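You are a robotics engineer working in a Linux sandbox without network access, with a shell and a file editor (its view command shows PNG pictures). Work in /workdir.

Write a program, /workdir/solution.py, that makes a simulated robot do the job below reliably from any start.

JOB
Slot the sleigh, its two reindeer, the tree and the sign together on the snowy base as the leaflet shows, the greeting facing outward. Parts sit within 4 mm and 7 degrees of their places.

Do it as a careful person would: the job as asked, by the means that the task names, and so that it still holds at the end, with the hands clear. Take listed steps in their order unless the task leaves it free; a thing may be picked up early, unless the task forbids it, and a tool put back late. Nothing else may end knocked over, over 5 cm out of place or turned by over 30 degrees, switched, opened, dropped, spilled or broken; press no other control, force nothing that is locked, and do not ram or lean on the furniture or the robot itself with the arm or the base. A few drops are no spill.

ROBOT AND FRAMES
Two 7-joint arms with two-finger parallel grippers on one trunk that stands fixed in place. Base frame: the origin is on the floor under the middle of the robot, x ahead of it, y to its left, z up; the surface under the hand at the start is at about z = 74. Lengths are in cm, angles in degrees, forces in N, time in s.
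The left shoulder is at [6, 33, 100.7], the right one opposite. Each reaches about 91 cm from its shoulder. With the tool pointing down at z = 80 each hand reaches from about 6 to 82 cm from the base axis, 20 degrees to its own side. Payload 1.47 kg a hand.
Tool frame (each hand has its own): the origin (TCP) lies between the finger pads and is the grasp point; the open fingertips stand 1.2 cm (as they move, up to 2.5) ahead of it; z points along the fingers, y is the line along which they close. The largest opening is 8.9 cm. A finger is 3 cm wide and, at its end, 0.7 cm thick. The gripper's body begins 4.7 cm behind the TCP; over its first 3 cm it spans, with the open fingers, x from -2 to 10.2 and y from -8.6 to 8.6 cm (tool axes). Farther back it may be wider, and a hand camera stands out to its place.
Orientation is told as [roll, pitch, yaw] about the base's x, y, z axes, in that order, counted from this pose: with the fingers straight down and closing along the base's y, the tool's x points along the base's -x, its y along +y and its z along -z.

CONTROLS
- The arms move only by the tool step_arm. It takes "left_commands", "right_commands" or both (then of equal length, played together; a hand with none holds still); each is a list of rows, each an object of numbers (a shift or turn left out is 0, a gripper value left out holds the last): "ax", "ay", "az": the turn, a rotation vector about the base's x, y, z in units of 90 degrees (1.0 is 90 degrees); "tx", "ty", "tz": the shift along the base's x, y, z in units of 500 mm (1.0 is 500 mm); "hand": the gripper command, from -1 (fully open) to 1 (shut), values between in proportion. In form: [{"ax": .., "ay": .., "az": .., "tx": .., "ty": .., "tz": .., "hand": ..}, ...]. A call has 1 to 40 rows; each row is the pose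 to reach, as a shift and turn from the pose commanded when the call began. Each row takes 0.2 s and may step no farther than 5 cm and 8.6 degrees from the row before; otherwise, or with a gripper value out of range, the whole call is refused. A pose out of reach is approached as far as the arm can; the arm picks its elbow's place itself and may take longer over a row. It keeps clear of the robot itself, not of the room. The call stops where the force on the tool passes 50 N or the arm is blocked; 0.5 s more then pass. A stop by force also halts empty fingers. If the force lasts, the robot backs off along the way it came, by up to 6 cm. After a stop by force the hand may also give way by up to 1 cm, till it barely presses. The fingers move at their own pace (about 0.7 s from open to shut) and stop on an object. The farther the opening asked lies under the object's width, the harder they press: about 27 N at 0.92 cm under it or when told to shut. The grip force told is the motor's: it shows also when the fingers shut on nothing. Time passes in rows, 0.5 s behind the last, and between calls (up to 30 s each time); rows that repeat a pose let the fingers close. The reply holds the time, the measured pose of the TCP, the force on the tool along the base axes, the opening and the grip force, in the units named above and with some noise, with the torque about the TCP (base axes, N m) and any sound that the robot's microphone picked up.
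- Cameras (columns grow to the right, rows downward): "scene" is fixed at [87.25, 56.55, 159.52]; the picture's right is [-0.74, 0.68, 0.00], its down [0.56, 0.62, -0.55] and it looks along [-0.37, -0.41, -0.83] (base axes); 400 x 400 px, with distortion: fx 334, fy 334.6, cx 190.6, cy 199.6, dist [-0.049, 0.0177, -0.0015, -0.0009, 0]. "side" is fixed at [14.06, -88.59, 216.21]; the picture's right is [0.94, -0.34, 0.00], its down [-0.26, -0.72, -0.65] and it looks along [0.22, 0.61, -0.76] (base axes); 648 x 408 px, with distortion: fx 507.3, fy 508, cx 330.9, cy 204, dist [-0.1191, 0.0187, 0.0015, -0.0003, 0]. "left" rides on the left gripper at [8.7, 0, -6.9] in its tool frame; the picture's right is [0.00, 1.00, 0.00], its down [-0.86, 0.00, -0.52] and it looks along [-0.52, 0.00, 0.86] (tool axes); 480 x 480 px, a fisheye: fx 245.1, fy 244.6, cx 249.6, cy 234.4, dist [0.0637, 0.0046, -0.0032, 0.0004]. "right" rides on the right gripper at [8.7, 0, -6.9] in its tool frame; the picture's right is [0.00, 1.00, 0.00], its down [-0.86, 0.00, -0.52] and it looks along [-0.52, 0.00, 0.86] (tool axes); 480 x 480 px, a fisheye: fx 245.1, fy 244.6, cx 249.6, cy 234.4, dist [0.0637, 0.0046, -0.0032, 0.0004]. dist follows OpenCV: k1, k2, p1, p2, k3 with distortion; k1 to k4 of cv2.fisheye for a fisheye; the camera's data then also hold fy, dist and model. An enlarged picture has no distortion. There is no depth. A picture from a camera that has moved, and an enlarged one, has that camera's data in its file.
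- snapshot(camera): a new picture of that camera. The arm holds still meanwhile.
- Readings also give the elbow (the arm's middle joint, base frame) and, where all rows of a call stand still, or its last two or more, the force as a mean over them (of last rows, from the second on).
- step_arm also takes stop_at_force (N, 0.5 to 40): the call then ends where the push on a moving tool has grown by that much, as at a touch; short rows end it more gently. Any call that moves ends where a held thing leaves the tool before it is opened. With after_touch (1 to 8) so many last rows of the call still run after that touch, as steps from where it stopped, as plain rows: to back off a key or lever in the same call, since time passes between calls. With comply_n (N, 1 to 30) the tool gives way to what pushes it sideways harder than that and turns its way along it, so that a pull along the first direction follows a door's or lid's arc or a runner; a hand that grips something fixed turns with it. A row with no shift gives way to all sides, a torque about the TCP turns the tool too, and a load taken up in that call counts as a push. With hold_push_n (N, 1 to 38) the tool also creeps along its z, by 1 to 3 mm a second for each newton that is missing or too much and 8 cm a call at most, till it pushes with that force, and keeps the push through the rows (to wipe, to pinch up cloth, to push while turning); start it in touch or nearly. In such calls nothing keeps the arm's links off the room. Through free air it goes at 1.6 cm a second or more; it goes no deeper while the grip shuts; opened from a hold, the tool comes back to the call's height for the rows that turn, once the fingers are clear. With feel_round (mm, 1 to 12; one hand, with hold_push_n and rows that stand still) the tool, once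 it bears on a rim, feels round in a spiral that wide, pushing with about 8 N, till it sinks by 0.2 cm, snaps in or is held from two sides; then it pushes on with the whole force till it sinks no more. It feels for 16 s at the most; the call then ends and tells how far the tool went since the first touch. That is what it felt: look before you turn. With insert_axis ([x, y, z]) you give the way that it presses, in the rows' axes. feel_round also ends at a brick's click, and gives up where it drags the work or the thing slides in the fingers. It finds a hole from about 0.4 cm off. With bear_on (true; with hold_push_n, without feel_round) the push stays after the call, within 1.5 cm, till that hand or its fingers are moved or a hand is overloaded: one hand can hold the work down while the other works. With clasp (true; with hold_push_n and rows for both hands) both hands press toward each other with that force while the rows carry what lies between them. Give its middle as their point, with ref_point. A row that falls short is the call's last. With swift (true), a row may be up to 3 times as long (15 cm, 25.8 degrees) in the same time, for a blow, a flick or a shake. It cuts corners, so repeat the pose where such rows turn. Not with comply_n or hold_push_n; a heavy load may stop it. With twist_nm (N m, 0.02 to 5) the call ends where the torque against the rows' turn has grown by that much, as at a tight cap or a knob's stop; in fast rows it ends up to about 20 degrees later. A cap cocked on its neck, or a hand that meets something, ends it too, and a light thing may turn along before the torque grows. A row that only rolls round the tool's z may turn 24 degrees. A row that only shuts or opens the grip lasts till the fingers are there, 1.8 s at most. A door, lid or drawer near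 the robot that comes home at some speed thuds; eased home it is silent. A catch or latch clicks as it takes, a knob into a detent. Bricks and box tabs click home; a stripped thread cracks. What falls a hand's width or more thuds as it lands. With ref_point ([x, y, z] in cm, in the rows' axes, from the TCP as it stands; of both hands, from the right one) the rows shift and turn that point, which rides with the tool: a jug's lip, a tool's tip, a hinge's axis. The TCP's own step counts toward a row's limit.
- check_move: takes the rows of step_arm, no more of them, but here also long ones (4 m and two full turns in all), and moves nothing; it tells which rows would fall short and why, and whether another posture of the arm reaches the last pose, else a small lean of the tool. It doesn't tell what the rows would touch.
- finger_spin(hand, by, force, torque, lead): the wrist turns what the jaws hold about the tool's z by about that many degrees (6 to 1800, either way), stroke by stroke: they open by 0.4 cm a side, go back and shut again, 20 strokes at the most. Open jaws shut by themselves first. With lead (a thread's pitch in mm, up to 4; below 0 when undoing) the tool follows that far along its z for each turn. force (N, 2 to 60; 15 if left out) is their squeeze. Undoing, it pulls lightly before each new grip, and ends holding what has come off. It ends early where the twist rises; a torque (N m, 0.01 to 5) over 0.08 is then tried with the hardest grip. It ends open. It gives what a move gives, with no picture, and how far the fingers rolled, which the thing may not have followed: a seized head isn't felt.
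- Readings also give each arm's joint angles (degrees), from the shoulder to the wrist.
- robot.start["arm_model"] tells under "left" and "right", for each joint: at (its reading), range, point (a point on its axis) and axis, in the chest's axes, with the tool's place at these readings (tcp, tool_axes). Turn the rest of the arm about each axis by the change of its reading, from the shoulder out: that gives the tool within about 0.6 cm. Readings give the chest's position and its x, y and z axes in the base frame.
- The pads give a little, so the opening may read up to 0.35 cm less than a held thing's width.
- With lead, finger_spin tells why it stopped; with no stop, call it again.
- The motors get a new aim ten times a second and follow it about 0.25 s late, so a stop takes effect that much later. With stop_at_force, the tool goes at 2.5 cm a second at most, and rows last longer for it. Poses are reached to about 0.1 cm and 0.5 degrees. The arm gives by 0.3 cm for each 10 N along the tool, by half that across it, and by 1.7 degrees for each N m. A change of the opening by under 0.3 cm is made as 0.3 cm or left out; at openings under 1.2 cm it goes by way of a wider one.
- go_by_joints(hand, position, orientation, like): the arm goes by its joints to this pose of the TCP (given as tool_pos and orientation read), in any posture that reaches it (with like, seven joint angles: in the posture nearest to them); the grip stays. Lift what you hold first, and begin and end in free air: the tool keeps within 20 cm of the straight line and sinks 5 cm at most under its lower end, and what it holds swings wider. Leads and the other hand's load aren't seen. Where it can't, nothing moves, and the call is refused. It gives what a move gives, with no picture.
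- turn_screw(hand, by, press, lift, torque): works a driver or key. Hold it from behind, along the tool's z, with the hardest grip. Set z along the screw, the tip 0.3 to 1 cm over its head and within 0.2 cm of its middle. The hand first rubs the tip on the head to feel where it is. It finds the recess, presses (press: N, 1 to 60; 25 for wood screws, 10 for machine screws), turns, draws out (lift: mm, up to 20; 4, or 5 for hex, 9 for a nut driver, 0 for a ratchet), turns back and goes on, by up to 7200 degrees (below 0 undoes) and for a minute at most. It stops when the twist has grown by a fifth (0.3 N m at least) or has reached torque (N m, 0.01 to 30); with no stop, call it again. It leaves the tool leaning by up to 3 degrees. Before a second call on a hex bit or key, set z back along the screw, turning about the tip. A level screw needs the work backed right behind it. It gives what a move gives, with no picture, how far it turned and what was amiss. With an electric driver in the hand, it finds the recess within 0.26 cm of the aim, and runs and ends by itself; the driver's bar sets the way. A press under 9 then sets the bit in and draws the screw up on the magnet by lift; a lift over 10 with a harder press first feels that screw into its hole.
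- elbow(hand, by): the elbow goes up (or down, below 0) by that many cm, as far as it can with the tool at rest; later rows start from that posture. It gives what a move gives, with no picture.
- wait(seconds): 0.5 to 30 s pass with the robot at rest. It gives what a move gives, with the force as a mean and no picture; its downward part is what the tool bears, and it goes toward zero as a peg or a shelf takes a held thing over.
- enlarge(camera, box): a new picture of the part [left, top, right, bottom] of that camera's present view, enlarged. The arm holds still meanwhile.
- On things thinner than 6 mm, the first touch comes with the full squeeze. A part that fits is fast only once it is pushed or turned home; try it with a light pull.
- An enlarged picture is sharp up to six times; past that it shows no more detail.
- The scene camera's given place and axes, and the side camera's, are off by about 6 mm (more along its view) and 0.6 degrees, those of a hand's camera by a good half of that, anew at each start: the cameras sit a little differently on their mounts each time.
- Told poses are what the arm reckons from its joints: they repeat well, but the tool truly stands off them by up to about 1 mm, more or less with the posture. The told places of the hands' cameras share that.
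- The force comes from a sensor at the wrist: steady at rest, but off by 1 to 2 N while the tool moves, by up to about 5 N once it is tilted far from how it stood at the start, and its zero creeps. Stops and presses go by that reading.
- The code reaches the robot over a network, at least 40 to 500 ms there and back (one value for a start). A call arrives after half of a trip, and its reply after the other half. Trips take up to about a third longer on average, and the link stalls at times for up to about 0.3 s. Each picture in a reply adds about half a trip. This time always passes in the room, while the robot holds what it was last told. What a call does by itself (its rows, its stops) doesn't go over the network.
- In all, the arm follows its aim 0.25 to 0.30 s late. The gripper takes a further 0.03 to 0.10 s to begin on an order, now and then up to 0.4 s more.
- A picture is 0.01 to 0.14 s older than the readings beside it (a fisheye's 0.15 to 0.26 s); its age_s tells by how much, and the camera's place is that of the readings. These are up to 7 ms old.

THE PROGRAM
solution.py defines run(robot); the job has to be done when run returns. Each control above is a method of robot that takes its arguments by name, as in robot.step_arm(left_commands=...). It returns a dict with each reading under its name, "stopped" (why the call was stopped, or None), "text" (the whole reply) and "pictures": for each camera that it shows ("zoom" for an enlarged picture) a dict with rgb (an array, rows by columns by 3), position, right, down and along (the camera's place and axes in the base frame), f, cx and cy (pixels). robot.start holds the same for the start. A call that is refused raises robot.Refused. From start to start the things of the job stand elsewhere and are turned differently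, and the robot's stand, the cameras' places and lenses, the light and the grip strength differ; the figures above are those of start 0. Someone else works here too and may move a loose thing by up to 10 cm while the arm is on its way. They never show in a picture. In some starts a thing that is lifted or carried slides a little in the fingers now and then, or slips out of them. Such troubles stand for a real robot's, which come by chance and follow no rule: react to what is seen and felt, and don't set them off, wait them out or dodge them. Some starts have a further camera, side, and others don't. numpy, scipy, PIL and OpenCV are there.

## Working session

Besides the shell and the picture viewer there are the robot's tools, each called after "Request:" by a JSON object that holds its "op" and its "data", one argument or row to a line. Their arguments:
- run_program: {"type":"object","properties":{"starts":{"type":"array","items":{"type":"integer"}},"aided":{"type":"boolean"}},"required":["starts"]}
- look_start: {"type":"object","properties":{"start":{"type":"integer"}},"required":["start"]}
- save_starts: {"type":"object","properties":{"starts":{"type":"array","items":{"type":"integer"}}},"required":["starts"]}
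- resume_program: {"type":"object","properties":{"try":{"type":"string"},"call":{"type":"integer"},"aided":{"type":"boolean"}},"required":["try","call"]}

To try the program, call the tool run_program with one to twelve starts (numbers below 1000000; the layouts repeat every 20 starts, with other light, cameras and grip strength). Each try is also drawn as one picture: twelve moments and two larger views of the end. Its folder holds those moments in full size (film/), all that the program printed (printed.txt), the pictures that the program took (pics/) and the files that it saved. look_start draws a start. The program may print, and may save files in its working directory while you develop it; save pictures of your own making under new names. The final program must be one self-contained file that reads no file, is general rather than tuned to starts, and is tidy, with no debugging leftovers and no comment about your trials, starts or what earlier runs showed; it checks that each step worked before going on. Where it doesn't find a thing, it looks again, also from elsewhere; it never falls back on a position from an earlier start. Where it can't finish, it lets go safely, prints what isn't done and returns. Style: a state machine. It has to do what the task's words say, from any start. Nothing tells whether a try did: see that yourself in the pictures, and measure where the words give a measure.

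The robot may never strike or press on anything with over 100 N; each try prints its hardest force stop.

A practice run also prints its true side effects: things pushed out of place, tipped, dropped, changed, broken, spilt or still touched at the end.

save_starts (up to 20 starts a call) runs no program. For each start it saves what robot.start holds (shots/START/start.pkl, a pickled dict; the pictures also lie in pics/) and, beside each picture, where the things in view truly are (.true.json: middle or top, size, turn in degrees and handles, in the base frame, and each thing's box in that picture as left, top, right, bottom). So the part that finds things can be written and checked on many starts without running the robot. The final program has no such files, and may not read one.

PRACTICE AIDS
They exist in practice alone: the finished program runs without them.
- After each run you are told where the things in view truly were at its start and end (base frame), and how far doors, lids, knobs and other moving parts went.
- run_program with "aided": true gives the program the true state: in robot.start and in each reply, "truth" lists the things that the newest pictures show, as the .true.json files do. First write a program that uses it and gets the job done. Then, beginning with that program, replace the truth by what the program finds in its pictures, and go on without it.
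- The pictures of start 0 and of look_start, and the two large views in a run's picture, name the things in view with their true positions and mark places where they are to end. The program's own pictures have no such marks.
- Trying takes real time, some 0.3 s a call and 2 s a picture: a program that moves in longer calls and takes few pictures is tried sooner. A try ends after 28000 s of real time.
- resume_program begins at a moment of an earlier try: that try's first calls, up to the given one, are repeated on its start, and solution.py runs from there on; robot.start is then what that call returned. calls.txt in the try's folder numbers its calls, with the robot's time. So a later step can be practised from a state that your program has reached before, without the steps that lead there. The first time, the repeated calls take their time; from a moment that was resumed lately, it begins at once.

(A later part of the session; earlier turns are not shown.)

```bash
cd /workdir; cat src/e_find.py
```

```text
# ------------------------------------------------------------------ finding things

LOOKOUTS = ((52, 40, 106, -90), (42, 22, 108, -30), (60, 24, 102, -70), (36, 44, 102, -50))
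PARKING = (34, 50, 100, -90)


def mirrored_pose(arm, x, y, z, yaw):
    return tool_at((x, arm.sign * y, z), arm.sign * yaw)


def aimed_at(target, yaw, distance, tilt=(0, 0)):
    """The tool's pose from which its camera has the target in full view, ahead of the fingers."""
    T = tool_at((0, 0, 0), yaw, tilt)
    T[:3, 3] = target - apply(T @ CAMERA_MOUNT, distance * np.array([0, -.17, .985]))
    return T


def yaw_for_roll(arm, target, roll):
    return arm.bearing(pose(target)) + arm.sign * (roll - 180)


def make_room(rig, arm):
    """Parks the other arm."""
    other = rig.other(arm)
    parking = mirrored_pose(other, *PARKING)
    if np.linalg.norm(other.pose[:3, 3] - parking[:3, 3]) > 3:
        other.travel(parking)


def refit(rig, slab, views, focus, span=.6):
    """Fits the base or a rack, with its parts, to the views. Keeps the old pose where they disagree."""
    before = slab.local
    place = slider(slab, (0, 1, 2, 5), apply(inv(slab.pose), focus))
    match = fit(views, rig.group(slab), rig.scene, place, (1, 1, .08, 3), (span, span, 0, 1 + span))
    if match.count() > 60 and match.share() > .6 and match.support[:2].min() > .55 and match.spread[:2].max() < .08:
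        return match
    slab.local = before
    return None


def search(rig, slab, views, near_to=None):
    """Searches wide views for the base or a rack. Returns whether it was found."""
    table, group = TableMap(views, TABLE_Z + slab.size[2]), rig.group(slab)
    before, best = slab.local, (.55, None)
    for candidate in slab_candidates(table, slab, 4, near_to):
        view = min(views, key=lambda view: np.linalg.norm(view.camera[:3, 3] - candidate[:3, 3]))
        slab.local = candidate
        match = fit([view], group, group, slider(slab, (0, 1, 5)), (1, 1, 3), (.8, .8, 3))
        score = (match.share() + match.support[:2].min()) / 2
        if match.count() > 150 and score > best[0]:
            best = (score, slab.local)
    slab.local = before if best[1] is None else best[1]
    return best[1] is not None


def find_again(rig, arm, slab):
    """Finds the base or a rack that is no longer where it was, from one place after another."""
    last = slab.pose
    for roll, near_to in ((None, last), (90, last), (-90, last), (20, None)):
        height = max(rig.clear_height(arm, arm.pose), 97)
        if roll is None:
            arm.travel(at_height(arm.pose, height))
        else:
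            arm.travel(at_height(aimed_at(last[:3, 3], yaw_for_roll(arm, last[:3, 3], roll), 30), height))
        if search(rig, slab, [arm.snapshot()], near_to):
            return
    raise Trouble('the ' + slab.name + ' is not to be seen')


def sight(rig, arm, slab, focus):
    """Looks at a point of the base or a rack from where the arm is. Returns the view if the slab is there."""
    view = arm.look(focus)
    if refit(rig, slab, [view], focus) or refit(rig, slab, [view], focus, 2):
        return view
    return None


def calibrate(rig, arm):
    """Finds how the arm's camera truly sits on its mount, from the base seen in several postures."""
    base, views, sightings = rig.base, [], []
    marks = np.c_[np.vstack(SLOTS), np.zeros(4 * len(SLOTS))]
    make_room(rig, arm)
    for roll, lean, distance in ((115, 0, 20), (60, 22, 26), (0, 0, 20), (-60, 22, 26), (-115, 0, 20)):
        focus = apply(base.pose, (-2.5, 0, 0))
        yaw = yaw_for_roll(arm, focus, roll)
        tilt = lean * unit(np.cross(focus - arm.shoulder, [0, 0, 1]))[:2]
        T = aimed_at(focus, yaw, distance, tilt)
        arm.travel(at_height(T, max(T[2, 3], rig.clear_height(arm, T) - 4)))
        view = arm.look(focus)
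        place = slider(base, range(6), (-2.5, 0, 0))
        match = fit([view], rig.group(base), rig.scene, place, (1, 1, .4, 1, 1, 3), (2, 2, 0, 0, 0, 3))
        pixels = view.pixels(apply(base.pose, marks))
        level = flat(*base.pose[:2, 3], TABLE_Z + BASE_SIZE[2], yaw_of(base.pose))
        place(np.zeros(6))
        if match.count() < 100 or match.support[:2].min() < .55:
            return False
        base.local = level
        views.append(view)
        sightings.append((view.contains(pixels), pixels))

    def placer():
        move_base, mount = slider(base, (0, 1, 2, 5)), arm.mount_error

        def place(x):
            move_base(x[6:])
            arm.mount_error = mount @ twist(x[:6])
        return place

    def misfit(x):
        place(x)
        errors = [(view.pixels(apply(base.pose, marks)) - pixels)[inside].ravel()
                  for view, (inside, pixels) in zip(views, sightings)]
        return np.concatenate(errors + [4 * x / priors])

    before, place, priors = arm.mount_error, placer(), np.array([.4, .4, .4, .6, .6, .6, 2, 2, .04, 3])
    if np.abs(misfit(least_squares(misfit, np.zeros(10)).x)[:-10]).mean() > 3:
        arm.mount_error = before
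        return False
    fit(views, rig.group(base), rig.scene, placer(), priors / 8, reach=6)
    return True
```

```bash
cd /workdir; cat src/f_job.py
```

```text
# ------------------------------------------------------------------ the job

HOME_TOLERANCE = 0.25


def descent(arm, T, gentle=(), offset=(0, 0), fade=0):
    """Rows straight down to T; they are short near the gentle heights above T, where a touch may come.

    The way down keeps aside by the offset until it fades out below the given height.
    """
    height, poses = arm.pose[2, 3] - T[2, 3], []
    while True:
        poses.append(flat(*np.multiply(offset, np.clip(height - fade + 1, 0, 1)), height) @ T)
        if height <= 0:
            return poses[:1] + poses + poses[-1:]
        height = max(height - (.15 if any(-.3 < height - h < .45 for h in gentle) else .4), 0)


def held_pose(part, tool):
    """The part's pose in the tool frame once the pads have centred it between them."""
    local = inv(tool) @ part.pose
    across = local[:3, 0 if part.name == 'seat' else 1]
    onto = np.array([0, np.sign(across[1]), 0])
    local = pose(turn=np.degrees(np.cross(across, onto))) @ local
    local[1, 3] = 0
    return local


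def beside(arm, T, distance):
    """The pose shifted along its closing line, toward the shoulder or, below zero, away from it."""
    return pose(T[:3, 1] * distance * np.sign(T[:3, 1] @ (arm.shoulder - T[:3, 3]))) @ T


class Job:
    """The state machine. Each state is a method that returns the next state, or None at the end."""

    def __init__(self, robot):
        self.rig = Rig(robot)
        self.todo = list(self.rig.parts)
        self.uncalibrated = list(self.rig.arms.values())
        self.part = self.arm = self.opening = self.grasp = self.goal = None
        self.visits, self.failed = {}, []

    def run(self):
        state = self.survey
        while state is not None:
            key = (state.__name__, self.part)
            self.visits[key] = self.visits.get(key, 0) + 1
            try:
                state = state() if self.visits[key] <= 8 else self.give_up()
            except Dropped as trouble:
                print('Trouble:', trouble)
                state = self.seek
            except Trouble as trouble:
                print('Trouble:', trouble)
                state = self.give_up()

    def survey(self):
        """Finds the base and both racks."""
        rig, views = self.rig, []
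        missing = [rig.base, *rig.racks.values()]
        for lookout in LOOKOUTS:
            for arm in rig.arms.values():
                arm.travel(mirrored_pose(arm, *lookout))
            views += [arm.snapshot() for arm in rig.arms.values()]
            missing = [slab for slab in missing if not search(rig, slab, views[-2:])]
            if not missing:
                rig.edge = table_edge(TableMap(views, TABLE_Z, xs=(10, 45))) or rig.edge
                return self.calibrate
        raise Trouble('the ' + missing[0].name + ' is not to be seen')

    def calibrate(self):
        arm = self.uncalibrated[-1]
        if calibrate(self.rig, arm):
            self.uncalibrated.pop()
        else:
            find_again(self.rig, arm, self.rig.base)
        return self.calibrate if self.uncalibrated else self.choose

    def choose(self):
        """Takes up the next part in the leaflet's order."""
        rig = self.rig
        if not self.todo:
            return self.restore
        self.part = part = self.todo[0]
        self.arm = rig.arms[part.rack.side]
        if any(mate in self.failed for mate in part.mates):
            return self.skip
        if (len(rig.group(rig.base)) > 1 and overreach(rig, rig.base.pose, self.places()) > .5
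                and overreach(rig, base_target(rig, self.places()), self.places()) + 1 < overreach(rig, rig.base.pose, self.places())):
            return self.draw_base
        if part.parent is part.rack and self.rack_excess() > .5:
            return self.draw_rack
        return self.approach

    def skip(self):
        self.todo.remove(self.part)
        self.failed.append(self.part)
        return self.choose

    def places(self):
        return [(part, raised(part.goal, part.travel)) for part in self.todo]

    def rack_excess(self):
        return overreach(self.rig, self.part.rack.pose, [(self.part, raised(self.part.local, -3))])

    def lower_onto(self, arm, T, top):
        """Goes over T and comes down on it, gently from where the fingertips pass this height."""
        above = at_height(T, top + 3.6)
        over = at_height(T, max(arm.pose[2, 3], above[2, 3]))
        arm.must(arm.follow(arm.line(arm.pose, over) + arm.line(over, above, pace=2.5)))
        arm.must(arm.follow(descent(arm, T), stop_at_force=5))

    def slide(self, slab, move):
        """Takes hold of the base or a rack and slides it over the table to move(its pose)."""
        rig = self.rig
        arm, opening, grasp = plan_slide(rig, slab, move(slab.pose))
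        make_room(rig, arm)
        T = slab.pose @ grasp
        arm.travel(at_height(beside(arm, T, 4.5), rig.clear_height(arm, T)), opening)
        if not sight(rig, arm, slab, apply(slab.pose, grasp[:3, 3] * [1, 1, 0])):
            find_again(rig, arm, slab)
            return False
        start, target = slab.pose, move(slab.pose)
        self.lower_onto(arm, start @ grasp, near(rig.obstacles(), T, 3)[:, 2].max())
        arm.grip(0)
        grasp = inv(start) @ arm.aim
        shift, turn = difference(target, start)
        path = between(start, target, int(np.linalg.norm(shift) / .45 + abs(turn[2]) / 1.5) + 2)
        arm.follow([T @ grasp for T in path + path[-1:]], stop_at_force=20)
        moved = arm.pose @ inv(grasp)
        slab.local = flat(*moved[:2, 3], start[2, 3], yaw_of(moved))
        self.withdraw(arm, opening)
        if not sight(rig, arm, slab, apply(slab.pose, grasp[:3, 3] * [1, 1, 0])):
            find_again(rig, arm, slab)
        return True

    def withdraw(self, arm, opening):
        """Opens the fingers, draws them straight up, and steps aside for a look."""
        arm.grip(opening)
        start = arm.aim
        up = at_height(start, self.rig.clear_height(arm, start))
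        arm.must(arm.follow(arm.line(start, up, pace=2) + arm.line(up, beside(arm, up, 7))))

    def draw_base(self):
        """Slides the base to where the arms reach all places on it."""
        target = base_target(self.rig, self.places())
        self.slide(self.rig.base, lambda start: target)
        return self.choose

    def draw_rack(self):
        """Slides a rack nearer until the arm reaches the next part."""
        rack, far = self.part.rack, self.rack_excess() + .5
        if self.slide(rack, lambda start: flat(-far, 0) @ start):
            rack.drawn += far
        return self.choose

    def restore(self):
        """Slides the racks back to where they stood."""
        for rack in self.rig.racks.values():
            if rack.drawn > 2:
                if self.slide(rack, lambda start: flat(rack.drawn, 0) @ start):
                    rack.drawn = 0
                return self.restore
        return self.finish

    def approach(self):
        """Goes over the part and finds just where it stands."""
        rig, arm, part = self.rig, self.arm, self.part
        make_room(rig, arm)
        self.opening, self.grasp, self.goal = plan_grasp(rig, arm, part)
        pick = part.pose @ self.grasp
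        arm.travel(at_height(beside(arm, pick, 4.5), rig.clear_height(arm, pick)), self.opening)
        view = sight(rig, arm, part.parent, apply(part.pose, part.middle))
        if view is None:
            find_again(rig, arm, part.parent)
            return self.choose
        match = fit([view], [part], rig.scene, slider(part, (0, 1)), (.5, .1), (1.5, 0))
        return self.grip if match.share() > .55 else self.seek

    def grip(self):
        """Takes the part and lifts it out of its rack."""
        arm, part = self.arm, self.part
        self.lower_onto(arm, part.pose @ self.grasp, apply(part.pose, part.rim)[:, 2].max())
        arm.grip(0)
        if abs(arm.width - (5.6 if part.name == 'seat' else PLY) + .05) > (.4 if part.name == 'seat' else .13):
            raise Trouble('the fingers did not close on the ' + part.name)
        part.attach(arm, held_pose(part, arm.pose))
        arm.held = part
        arm.must(arm.move(raised(arm.aim, 1.5), pace=.5))
        return self.carry

    def seated(self):
        """The tool's pose when the held part is home."""
        return self.rig.base.pose @ self.goal @ inv(self.part.local)

    def carry(self):
        """Brings the part over its place and finds just where that is."""
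        rig, arm, part = self.rig, self.arm, self.part
        T = self.seated()
        arm.travel(at_height(T, max(rig.clear_height(arm, T), T[2, 3] + part.travel + 2)))
        if not sight(rig, arm, rig.base, apply(rig.base.pose, self.goal[:3, 3])):
            find_again(rig, arm, rig.base)
            return self.carry
        return self.aim

    def aim(self):
        """Lowers the part to just above its slots and looks once more."""
        rig, arm, part = self.rig, self.arm, self.part
        hover = raised(self.seated(), part.travel + 1)
        arm.must(arm.follow(arm.line(arm.pose, hover, pace=2) + [hover]))
        view = sight(rig, arm, rig.base, apply(rig.base.pose, self.goal[:3, 3]))
        if view is None:
            return self.carry
        axes = (0, 1, 5) if part.name == 'seat' else (1, 3, 5)
        fit([view], [part], rig.scene, slider(part, axes, part.middle), (.1, .1, 1) if part.name == 'seat' else (.1, .3, .3))
        for mate in part.mates:
            if mate.name in ('leg', 'short tree'):
                mate.local = mate.goal
                fit([view], [mate], rig.scene, slider(mate, [3], (0, 0, .45)), [1.5], [2.5])
        return self.insert

    def insert(self):
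        """Slides the part in, feeling round for the slot where it catches."""
        arm, part = self.arm, self.part
        T, joint = self.seated(), raised(self.goal, part.depth)[:3, 3]
        leans = [apply(mate.local @ inv(mate.goal), joint) - joint for mate in part.mates] or [np.zeros(3)]
        offset = (self.rig.base.pose[:3, :3] @ np.mean(leans, 0))[:2]
        for spiral in (3, 5, None):
            way = descent(arm, raised(T, -.3), [part.travel + .2, part.depth + .2, .2], offset, part.depth)
            arm.follow(way, stop_at_force=7)
            if arm.pose[2, 3] - T[2, 3] < HOME_TOLERANCE:
                return self.release
            if spiral:
                arm.step([{}] * 2, hold_push_n=10, feel_round=spiral, insert_axis=[0, 0, -1])
                T = flat(*(part.pose - T @ part.local)[:2, 3]) @ T
                offset = (0, 0)
                if arm.pose[2, 3] - T[2, 3] < -HOME_TOLERANCE:
                    return self.release
        if self.visits['insert', part] > 1:
            return self.release
        arm.must(arm.move(raised(self.seated(), part.travel + 3), pace=1))
        return self.aim

    def release(self):
        """Lets go and looks whether the part sits in its place."""
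        rig, arm, part = self.rig, self.arm, self.part
        arm.held = None
        part.goal = self.goal
        part.attach(rig.base, self.goal)
        self.withdraw(arm, self.opening)
        view = sight(rig, arm, rig.base, apply(part.pose, part.middle))
        for spans in (None, (0, 0, .8, 0, 0, 0)):
            match = view and fit([view], [part], rig.scene, slider(part, range(6)), (.05, .05, .5, 3, 3, 1), spans)
            part.attach(rig.base, self.goal)
            if match and match.share() > .65 and abs(match.x[2]) < .25:
                self.todo.remove(part)
                return self.choose
        return self.seek

    def seek(self):
        """Looks for a part that is not where it ought to be."""
        rig, arm, part = self.rig, self.arm, self.part
        spot = np.r_[part.pose[:2, 3], 76]
        arm.held = None
        part.attach(part.rack, part.home)
        views = []
        for roll in (110, 35, -35, -110):
            T = aimed_at(spot, yaw_for_roll(arm, spot, roll), 26)
            arm.travel(at_height(T, max(T[2, 3], rig.clear_height(arm, T))), FULL_OPENING)
            views.append(arm.look(spot, 330))
        arm.snapshot()
        match = fit(views, [part], rig.scene, slider(part, (0, 1)), (.5, .1), (3, 0))
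        if match.share() > .7:
            return self.choose
        part.attach(None, flat(0, 0, 0))
        return self.skip

    def finish(self):
        for arm in self.rig.arms.values():
            make_room(self.rig, arm)
        if self.failed:
            print('Not done:', ', '.join(part.name for part in self.failed))

    def give_up(self):
        print('Not done:', ', '.join(part.name for part in self.todo))


def run(robot):
    Job(robot).run()
```

```bash
cd /workdir; cat dev/footer.py; echo ------; cat dev/lib.py; echo ------; cat dev/show.py; echo ------; cat dev/raw.py; echo ------; cat dev/t9.py; echo -----; cat dev/kin0.py; echo; cat dev/ins.py
```

```text
# ---- development aids
import pickle, sys, time
np.set_printoptions(precision=2, suppress=True, linewidth=220)
_log = open('log.txt', 'w'); _S = dict(t=0, n=0, job=None)
def log(*a): print('%6.1f' % _S['t'], *a, file=_log, flush=True)
_view = Arm.view
def view(self, picture):
    v = _view(self, picture); _S['n'] += 1; v.n = _S['n']; v.rgb = picture['rgb']; g = self.rig
    par = lambda b: None if b.parent is None else getattr(b.parent, 'name', None) or b.parent.side
    p = {k: w for k, w in picture.items() if k != 'rgb'}; p['png'] = cv2.imencode('.png', picture['rgb'])[1]
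    v.rec = dict(truth=_S.get('truth'), pic=p, side=self.side, t=_S['t'], state=_S.get('state'), part=_S.get('part'),
                 arms={s: (a.pose, a.width, a.mount_error) for s, a in g.arms.items()},
                 bodies=[(par(b), b.local) for b in (g.base, *g.racks.values(), *g.parts)])
    pickle.dump(v.rec, open('v%03d.pkl' % v.n, 'wb'))
    return v
Arm.view = view
_fit = fit
def fit(views, targets, scene, place, priors, spans=None, reach=4):
    t = time.process_time(); m = _fit(views, targets, scene, place, priors, spans, reach)
    log('   fit', [v.n for v in views], targets[0].name, len(targets), 'x', m.x, 'sp', m.spread, 'share %.2f' % m.share(), m.count(), 'sup', m.support, '%.1fs' % (time.process_time() - t))
    return m
_call = Rig.call
def call(self, control, **kw):
    r = _call(self, control, **kw); _S['t'] = r.get('t', _S['t'])
    if control not in ('snapshot', 'enlarge'):
        side = kw.get('hand') or ('left' if 'left_commands' in kw else 'right'); a = self.arms[side]; j = _S['job']; extra = ''
        if a.held is not None and j.goal is not None and _S.get('state') in ('aim', 'insert'):
            e = inv(self.base.pose @ j.goal) @ a.held.pose; extra = 'err %s %s' % ((10 * e[:3, 3]).round(1), turn_of(e).round(1))
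        txt = [l[:110] for l in r['text'].split('\n') if not l.startswith(('left', 'right', 'chest', 't:'))]
        log('  ', side, len(kw.get(side + '_commands', [])), {k: v for k, v in kw.items() if 'commands' not in k} or '', a.pose[:3, 3], 'j7 %d' % a.roll, 'w', a.width, 'F', a.force, extra, txt or '')
    if 'truth' in r and control in ('snapshot', 'enlarge'):
        th = r['truth']['things'] if isinstance(r['truth'], dict) else r['truth']; _S['truth'] = th; j = _S['job']
        if j is not None and j.part is not None and _S['state'] in ('carry', 'aim', 'release', 'seek', 'approach', 'check'):
            p = j.part; c = [t for t in th if p.name.rstrip('s') in t['name']]
            if c:
                m = apply(p.pose, p.middle); t = min(c, key=lambda t: np.linalg.norm(t['centre'] - m))
                log('   TRUE', p.name, ((t['centre'] - m) @ p.pose[:3, :3]).round(1), t['centre'], t['yaw'], t['tilt'], t['foot_top_z'], 'model %.1f %.1f' % (apply(p.pose, p.rim)[:, 2].min(), apply(p.pose, p.rim)[:, 2].max()))
    return r
Rig.call = call
def _wrap(name, f):
    def g(self, *a):
        _S['job'] = self; _S['state'] = name; _S['part'] = self.part and self.rig.parts.index(self.part)
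        log(name.upper(), self.part and (self.part.name, _S['part']))
        try: return f(self, *a)
        except Trouble as e: log('TROUBLE', e); raise
        finally:
            if name in ('calibrate',): log('mounts', [np.r_[a.mount_error[:3, 3], turn_of(a.mount_error)] for a in self.rig.arms.values()])
            if name in ('survey', 'draw_base', 'draw_rack', 'calibrate', 'restore'): log('slabs', [b.local is not None and np.r_[b.pose[:3, 3], yaw_of(b.pose)] for b in (self.rig.base, *self.rig.racks.values())], self.rig.edge)
    g.__name__ = name
    return g
for _n, _f in list(vars(Job).items()):
    if callable(_f) and _n not in HELPERS and not _n.startswith('_'): setattr(Job, _n, _wrap(_n, _f))
------
import sys,glob,pickle,json,time,os
import numpy as np
np.set_printoptions(precision=3,suppress=True,linewidth=200)
for _f in sorted(glob.glob('/workdir/src/[a-z]_*.py')): exec(compile(open(_f).read(),_f,'exec'))
def load(pat): return [pickle.load(open(f,'rb')) for f in sorted(glob.glob(pat))]
def toolT(r,h):
    T=np.eye(4); T[:3,:3]=Rotation.from_euler('xyz',r[h+'_orientation'],degrees=True).as_matrix(); T=T@DOWN; T[:3,3]=r[h+'_tool_pos']; return T
class FakeArm:
    def __init__(s,six=np.zeros(6)): s.mount_error=twist(np.array(six,float))
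CAL0={'left':FakeArm([-0.231,-0.424,-0.075,0.19,-0.791,-0.135]),'right':FakeArm([-0.254,0.194,0.498,-0.026,-0.208,0.221])}
def handbody(r,h):
    b=Body(h+' hand',hand_solids(r[h+'_width']),2); b.local=toolT(r,h); return b
def mkview(p,arms=CAL0,r=None):
    r=r or p['read']; h=min(('left','right'),key=lambda h:np.linalg.norm((toolT(r,h)@CAMERA_MOUNT)[:3,3]-p['position']))
    v=View(p,arms[h],toolT(r,h),[handbody(r,k) for k in('left','right')]); v.rgb=p['rgb']; v.side=h; return v
def overlay(v,targets,scene,k=2,gamma=.8):
    im=cv2.resize(((v.rgb/255.)**gamma*255).astype(np.uint8),None,fx=k,fy=k,interpolation=cv2.INTER_CUBIC)
    e=Edges(v,targets,scene)
    if len(e):
        o,f=e.measure(3)
        for p,a,b in zip(e.pixels,o,f):
            cv2.circle(im,tuple(np.rint(((p+.5)*k-.5)*16).astype(int)),12,(0,255,0) if b and abs(a)<.7 else (255,255,0) if b and abs(a)<1.5 else (255,0,0),-1,cv2.LINE_AA,4)
    return im
def save(name,ims,n=2):
    ims=list(ims)
    while len(ims)%n: ims.append(ims[0]*0)
    cv2.imwrite('/workdir/tmp/'+name,np.vstack([np.hstack(ims[i:i+n]) for i in range(0,len(ims),n)])[...,::-1])
def world():
    base=make_base(); racks={s:make_rack(s) for s in('left','right')}
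    parts=[Part(k,racks[r],a,b,c) for k,r,a,b,c in LEAFLET]; return base,racks,parts

class Rb:
    class Refused(Exception): pass
    start=pickle.load(open('/workdir/shots/0/start.pkl','rb'))
def rundir(run): return glob.glob(f'/workdir/runs/{run}')[0] if '_' in str(run) else glob.glob(f'/workdir/runs/{int(run):03d}_*')[0]
def rec(run,n,g=None):
    r=pickle.load(open(f'{rundir(run)}/v{n:03d}.pkl','rb')); fresh=g is None; g=g or Rig(Rb())
    for s,(T,w,M) in r['arms'].items():
        a=g.arms[s]; a.width=w; a.body=Body('hand',hand_solids(round(float(np.clip(w,0,8.88)),1)),2); a.body.local=T
        if fresh: a.mount_error=M
    if fresh:
        names={'base':g.base,'left rack':g.racks['left'],'right rack':g.racks['right'],None:None,**g.arms}
        for b,(par,L) in zip((g.base,*g.racks.values(),*g.parts),r['bodies']):
            b.parent,b.local=names[par],L
            if par in g.arms: g.arms[par].held=b
    p=dict(r['pic']); p['rgb']=cv2.imdecode(p['png'],1); v=g.arms[r['side']].view(p); v.rgb=p['rgb']; v.rec=r
    return g,v
------
from lib import *
run=sys.argv[1]; raw='raw' in sys.argv; ims=[]; ns=[a for a in sys.argv[2:] if a!='raw']
for n in ns:
    g,v=rec(run,int(n)); k=2 if len(ns)<=4 else 1
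    im=cv2.resize(v.rgb,None,fx=k,fy=k,interpolation=cv2.INTER_CUBIC) if raw else overlay(v,g.scene,g.scene,k)
    cv2.putText(im,'%s %s %s'%(n,v.rec['state'],v.rec['part']),(5,18),0,.6,(255,0,255),2); ims.append(im)
save('s.png',ims,min(len(ims),2 if len(ns)<=4 else 4))
------
import sys,pickle,cv2,numpy as np
# raw.py run:n,n,n ... [cols=4] [k=1]
ims=[]; opt=dict(cols=4,k=1.,g=.75)
for a in sys.argv[1:]:
    if '=' in a: opt[a.split('=')[0]]=float(a.split('=')[1])
for a in sys.argv[1:]:
    if '=' in a: continue
    run,ns=a.split(':')
    for n in ns.split(','):
        r=pickle.load(open(f'/workdir/runs/{run}/v{int(n):03d}.pkl','rb')); im=cv2.imdecode(r['pic']['png'],1)
        im=cv2.resize(((im/255.)**opt['g']*255).astype(np.uint8),(int(480*opt['k']),)*2,interpolation=cv2.INTER_CUBIC)
        cv2.putText(im,'%s %s %s %s'%(run[-4:],n,r['state'],r['part']),(5,16),0,.5,(255,0,255),1); ims.append(im)
c=int(opt['cols'])
while len(ims)%c: ims.append(ims[0]*0)
cv2.imwrite('/workdir/tmp/s.png',np.vstack([np.hstack(ims[i:i+c]) for i in range(0,len(ims),c)])[...,::-1])
------
from lib import *
def crop(g,v,p,k=4,h=70):
    c=v.pixels(apply(p.pose,p.middle)); im=overlay(v,[p],g.scene,k); raw=cv2.resize(((v.rgb/255.)**.8*255).astype(np.uint8),None,fx=k,fy=k,interpolation=cv2.INTER_CUBIC)
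    x,y=(np.clip(c,h,480-h)*k).astype(int); return [a[y-h*k:y+h*k,x-h*k:x+h*k] for a in (raw,im)]
if __name__=='__main__':
    ims=[]
    for a in sys.argv[1:]:
        run,n,k=a.split(':'); g,v=rec(run,int(n)); ims+=crop(g,v,g.parts[int(k)],3,75)
    save('s.png',ims,4)
-----
class Kin:
    def __init__(s,start,h):
        m=start['arm_model'][h]; C=np.array(start['chest axes']).T; c=np.array(start['chest position'])
        s.q0=np.radians(m['at']); s.lo,s.hi=np.radians(m['range']).T
        s.P=np.array(m['point'])@C.T+c; A=np.array(m['axis'])@C.T; s.A=A/np.linalg.norm(A,axis=1)[:,None]
        u,_,v=np.linalg.svd(C@np.array(m['tool_axes']).T); s.T0=TT(u@v,C@np.array(m['tcp'])+c)
        s.K=np.array([[[0,-a[2],a[1]],[a[2],0,-a[0]],[-a[1],a[0],0]] for a in s.A]); s.K2=s.K@s.K
    def fk(s,q):
        d=q-s.q0; Rs=np.eye(3)+np.sin(d)[:,None,None]*s.K+(1-np.cos(d))[:,None,None]*s.K2
        R=np.eye(3); t=np.zeros(3); P=np.empty((7,3)); A=np.empty((7,3))
        for i in range(7):
            P[i]=R@s.P[i]+t; A[i]=R@s.A[i]; R=R@Rs[i]; t=P[i]-R@s.P[i]
        return TT(R,t)@s.T0,P,A
    def ik(s,T,q,n=60):
        q=np.array(q,float)
        for i in range(n):
            F,P,A=s.fk(q); e=np.r_[(T[:3,3]-F[:3,3])/30,cv2.Rodrigues(T[:3,:3]@F[:3,:3].T)[0].ravel()]
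            if np.abs(e).max()<1e-3: return q
            J=np.r_[np.cross(A,F[:3,3]-P).T/30,A.T]
            dq=J.T@np.linalg.solve(J@J.T+np.eye(6)*2e-3,e); q=np.clip(q+dq*min(1,.4/np.abs(dq).max()),s.lo,s.hi)
        return None

import sys,re,glob,collections
rows=collections.defaultdict(list)
for d in sorted(glob.glob('/workdir/runs/%s_*'%sys.argv[1])):
    st=None; cur=None
    for l in open(d+'/log.txt'):
        m=re.match(r"\s*[\d.]+ ([A-Z_]+) (?:\('([a-z ]+)', (\d+)\)|None)",l)
        if m:
            st=m.group(1)
            if st=='INSERT': cur=[d.split('start')[1]+':']; rows[m.group(2)].append(cur)
            continue
        if st=='INSERT' and ' err ' in l:
            e=re.search(r'err \[([^\]]*)\]',l).group(1).split(); cur.append(('f' if 'feel' in l else '')+'%.0f'%float(e[2]))
for k,v in rows.items(): print(k,' '.join(c[0]+'>'.join(c[1:]) for c in v))
```

```bash
cd /workdir; ls runs/012_start23 | head; ls runs/012_start23/film; head -c 6000 runs/012_start23/log.txt; tail -5 runs/012_start23/calls.txt; ls runs/012_start23/*.png
```

```text
calls.txt
film
film.png
log.txt
pics
printed.txt
solution.py
v001.pkl
v002.pkl
v003.pkl
00_0s.png
01_31s.png
02_79s.png
03_108s.png
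04_140s.png
05_181s.png
06_242s.png
07_311s.png
08_386s.png
09_478s.png
10_628s.png
11_772s.png
   0.0 SURVEY None
   6.2    left 27  [ 47.96  31.63 106.41] j7 -17 w 8.88 F [ 0.3 -0.1 -0.3]  
  11.0    left 20  [ 52.01  39.98 106.  ] j7 81 w 8.88 F [ 0.3 -0.2  0.1]  
  17.3    right 27  [ 48.03 -31.33 104.28] j7 -10 w 8.88 F [-0.3 -0.2  0. ]  
  22.1    right 20  [ 51.98 -40.02 105.98] j7 82 w 8.88 F [0.1 0.  0.3]  
  22.1    fit [1] base 1 x [-0.17  0.05  0.96] sp [0.04 0.02 0.14] share 1.00 385 sup [1. 1. 1.] 0.0s
  22.1    fit [1] base 1 x [0.3  0.04 0.98] sp [0.05 0.02 0.15] share 0.54 593 sup [0.33 0.64 0.44] 0.0s
  22.1    fit [1] base 1 x [ 0.01 -0.23  0.98] sp [0.04 0.03 0.15] share 0.37 538 sup [0.24 0.48 0.65] 0.0s
  22.1    fit [1] base 1 x [0.73 0.1  0.99] sp [0.1  0.02 0.16] share 0.46 466 sup [0.15 0.53 0.36] 0.0s
  22.1    fit [2] left rack 11 x [-0.14 -0.2  -0.23] sp [0.05 0.02 0.15] share 0.27 871 sup [0.13 0.26 0.22] 0.1s
  22.1    fit [2] left rack 11 x [0.25 0.18 0.04] sp [0.04 0.02 0.15] share 0.34 648 sup [0.39 0.28 0.29] 0.1s
  22.1    fit [1] left rack 11 x [0.5  0.35 1.8 ] sp [0.02 0.01 0.08] share 0.91 884 sup [0.93 0.9  0.92] 0.1s
  22.1    fit [1] left rack 11 x [-0.47 -0.28  1.92] sp [0.04 0.01 0.12] share 0.54 648 sup [0.52 0.52 0.55] 0.1s
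  22.1    fit [1] left rack 11 x [-0.37 -0.25  0.33] sp [0.04 0.04 0.24] share 0.10 954 sup [0.12 0.1  0.1 ] 0.1s
  22.1    fit [1] left rack 11 x [ 0.23 -0.    2.44] sp [0.05 0.03 0.24] share 0.10 977 sup [0.13 0.09 0.13] 0.1s
  22.1    fit [1] left rack 11 x [-0.08 -0.61  0.81] sp [0.05 0.04 0.25] share 0.09 968 sup [0.12 0.07 0.12] 0.1s
  22.1    fit [1] left rack 11 x [ 0.19 -0.17 -0.83] sp [0.04 0.04 0.29] share 0.09 952 sup [0.1  0.08 0.08] 0.1s
  22.1    fit [2] right rack 10 x [-0.33 -0.21  0.05] sp [0.02 0.01 0.07] share 0.96 759 sup [0.94 0.97 0.96] 0.1s
  22.1    fit [2] right rack 10 x [ 0.31  0.21 -0.2 ] sp [0.03 0.02 0.14] share 0.39 650 sup [0.41 0.38 0.35] 0.0s
  22.1    fit [1] right rack 10 x [0.38 0.31 2.49] sp [0.04 0.02 0.13] share 0.39 758 sup [0.26 0.42 0.4 ] 0.1s
  22.1    fit [1] right rack 10 x [-0.5  -0.23  1.89] sp [0.03 0.01 0.13] share 0.46 651 sup [0.29 0.53 0.49] 0.1s
  22.1    fit [1] right rack 10 x [-0.48 -0.44  0.86] sp [0.03 0.05 0.29] share 0.12 921 sup [0.14 0.09 0.09] 0.1s
  22.1    fit [1] right rack 10 x [0.56 0.51 1.21] sp [0.03 0.03 0.25] share 0.14 885 sup [0.2  0.11 0.13] 0.1s
  22.1    fit [1] right rack 10 x [0.76 0.81 4.13] sp [0.03 0.03 0.24] share 0.14 886 sup [0.19 0.1  0.13] 0.1s
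  22.1    fit [1] right rack 10 x [-1.03  0.49 -0.51] sp [0.03 0.04 0.21] share 0.15 902 sup [0.19 0.12 0.15] 0.1s
  22.1 slabs [array([ 61.92,   0.41,  75.6 , -44.04]), array([ 59.33,  32.48,  75.3 , -91.2 ]), array([ 58.02, -33.18,  75.3 , -86.95])] 25.0
  22.1 CALIBRATE None
  30.6    left 9  [33.98 49.94 99.94] j7 68 w 8.88 F [-0.3 -0.3 -0.4]  
  35.2    right 19  [59.89  3.54 87.21] j7 109 w 8.88 F [-0.3  0.  -0.1]  
  35.2    fit [3] base 1 x [-0.35  0.25 -0.23 -0.23 -0.3  -0.33] sp [0.01 0.   0.01 0.14 0.08 0.03] share 1.00 436 sup [1. 1. 1. 1. 1. 1.] 0.1s
  39.6    right 15  [55.29 -1.39 91.71] j7 54 w 8.88 F [-0.6  0.4  1.3]  
  39.6    fit [4] base 1 x [ 0.04  0.12 -0.24 -0.04  0.05 -0.01] sp [0.01 0.01 0.01 0.15 0.08 0.03] share 1.00 541 sup [1. 1. 1. 1. 1. 1.] 0.1s
  44.1    right 16  [58.99  1.84 87.28] j7 -1 w 8.88 F [-0.1  0.2  0. ]  
  44.1    fit [5] base 1 x [-0.04 -0.16 -0.21  0.63  0.19  0.04] sp [0.01 0.   0.02 0.16 0.07 0.04] share 1.00 411 sup [1. 1. 1. 1. 1. 1.] 0.1s
  48.7    right 16  [54.57 -0.23 91.71] j7 -56 w 8.88 F [-0.5  0.4  1. ]  
  48.7    fit [6] base 1 x [-0.02  0.11 -0.28 -0.3   0.22  0.05] sp [0.01 0.01 0.01 0.16 0.07 0.03] share 1.00 623 sup [1. 1. 1. 1. 1. 1.] 0.1s
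  53.1    right 15  [61.26  1.88 87.24] j7 -110 w 8.88 F [-0.3  0.1  0.1]  
  53.1    fit [7] base 1 x [ 0.06 -0.07 -0.31 -0.36  0.02 -0.1 ] sp [0.02 0.   0.01 0.13 0.05 0.03] share 0.99 563 sup [0.9  1.   0.99 1.   1.   0.99] 0.1s
  53.1    fit [3, 4, 5, 6, 7] base 1 x [-0.03  0.01 -0.    0.01  0.07 -0.01  0.    0.    0.    0.05] sp [0.01 0.01 0.01 0.02 0.03 0.06 0.   0.   0.   0.06] share 1.00 2563 sup [0.99 1.   1.   1.   1.   0.99 1.   0.99 1.   0.99] 0.1s
  53.1 mounts [array([0., 0., 0., 0., 0., 0.]), array([-0.12,  0.03, -0.24, -0.25,  0.31,  0.05])]
  53.1 slabs [array([ 61.84,   0.81,  75.6 , -44.25]), array([ 59.33,  32.48,  75.3 , -91.2 ]), array([ 58.02, -33.18,  75.3 , -86.95])] 25.0
  53.1 CALIBRATE None
  60.6    right 30  [ 43.13 -32.56  96.69] j7 12 w 8.88 F [-0.2  0.1 -0.2]  
  64.5    right 15  [ 33.98 -50.01 100.  ] j7 63 w 8.88 F [ 0.  -0.2 -0.3]  
  69.7    left 22  [59.94  1.11 87.2 ] j7 121 w 8.88 F [-0.3 -0.3  0.5]  
  69.7    fit [8] base 1 x [ 0.31 -0.17  0.35  0.2   0.07  0.3 ] sp [0.01 0.   0.01 0.11 0.06 0.03] share 1.00 501 sup [1.   0.99 1.   1.   1.   1.  ] 0.1s
  74.0    left 15  [55.24  5.84 91.72] j7 63 w 8.88 F [ 0.2 -0.5  0.3]  
  74.0    fit [9] base 1 x [-0.41 -0.18  0.32  0.33  0.03  0.04] sp [0.01 0.01 0.01 0.12 0.07 0.03] share 1.00 614 sup [1. 1. 1. 1. 1. 1.] 0.1s
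  78.6    left 16  [58.55  3.03 87.23] j7 10 w 8.88 F [-0.5 -0.2  0.3]  
  78.6    fit [10] base 1 x [-0.18  0.19  0.35  0.03 -0.09 -0.05] sp [0.01 0.01 0.01 0.17 0.07 0.04] share 1.00 408 sup [1. 1. 1. 1. 1. 1.] 0.1s
  83.2    left 16  [54.12  5.03 91.72] j7 -50 w 8.88 F [ 0.  -0.6  0.5]  
  83.2    fit [11] base 1 x [-0.1   0.35  0.25 -0.31 -0.2  -0.02] sp [0.01 0.01 0.01 0.11 0.07 0.03] share 1.00 619 sup [1. 1. 1. 1. 1. 1.] 0.1s
  87.5    left 15  [61.06  3.74 87.2 ] j7 -99 w 8.88 F [-0.1  0.1  0.5]  
  87.5    fit [12] base 1 x [ 0.35  0.21  0.35 -0.4  -0.24 -0.  ] sp [0.01 0.   0.02 0.12 0.06 0.03] share 1.00 473 sup [0.99 1.   1.   1.   0.99 1.  ] 0.1s
  87.5    fit [8, 9, 10, 11, 12] base 1 x [-0.01 -0.03 -0.01 -0.07  0.02  0.    0.01  0.    0.    0.  ] sp [0.01 0.01 0.01 0.02 0.03 0.05 0.   0.   0.   0.06] share 1.00 2644 sup [1. 1. 1. 1. 1. 1. 1. 1. 1. 1.] 0.1s
  87.5 mounts [array([-0.14, -0.53,  0.11, -0.13,  0.1 ,  0.08]), array([-0.12,  0.03, -0.24, -0.25,  0.31,  0.05])]320 760.5 s step_arm
321 761.7 s step_arm
322 765.1 s step_arm
323 765.5 s enlarge
324 771.6 s step_arm
runs/012_start23/film.png
```

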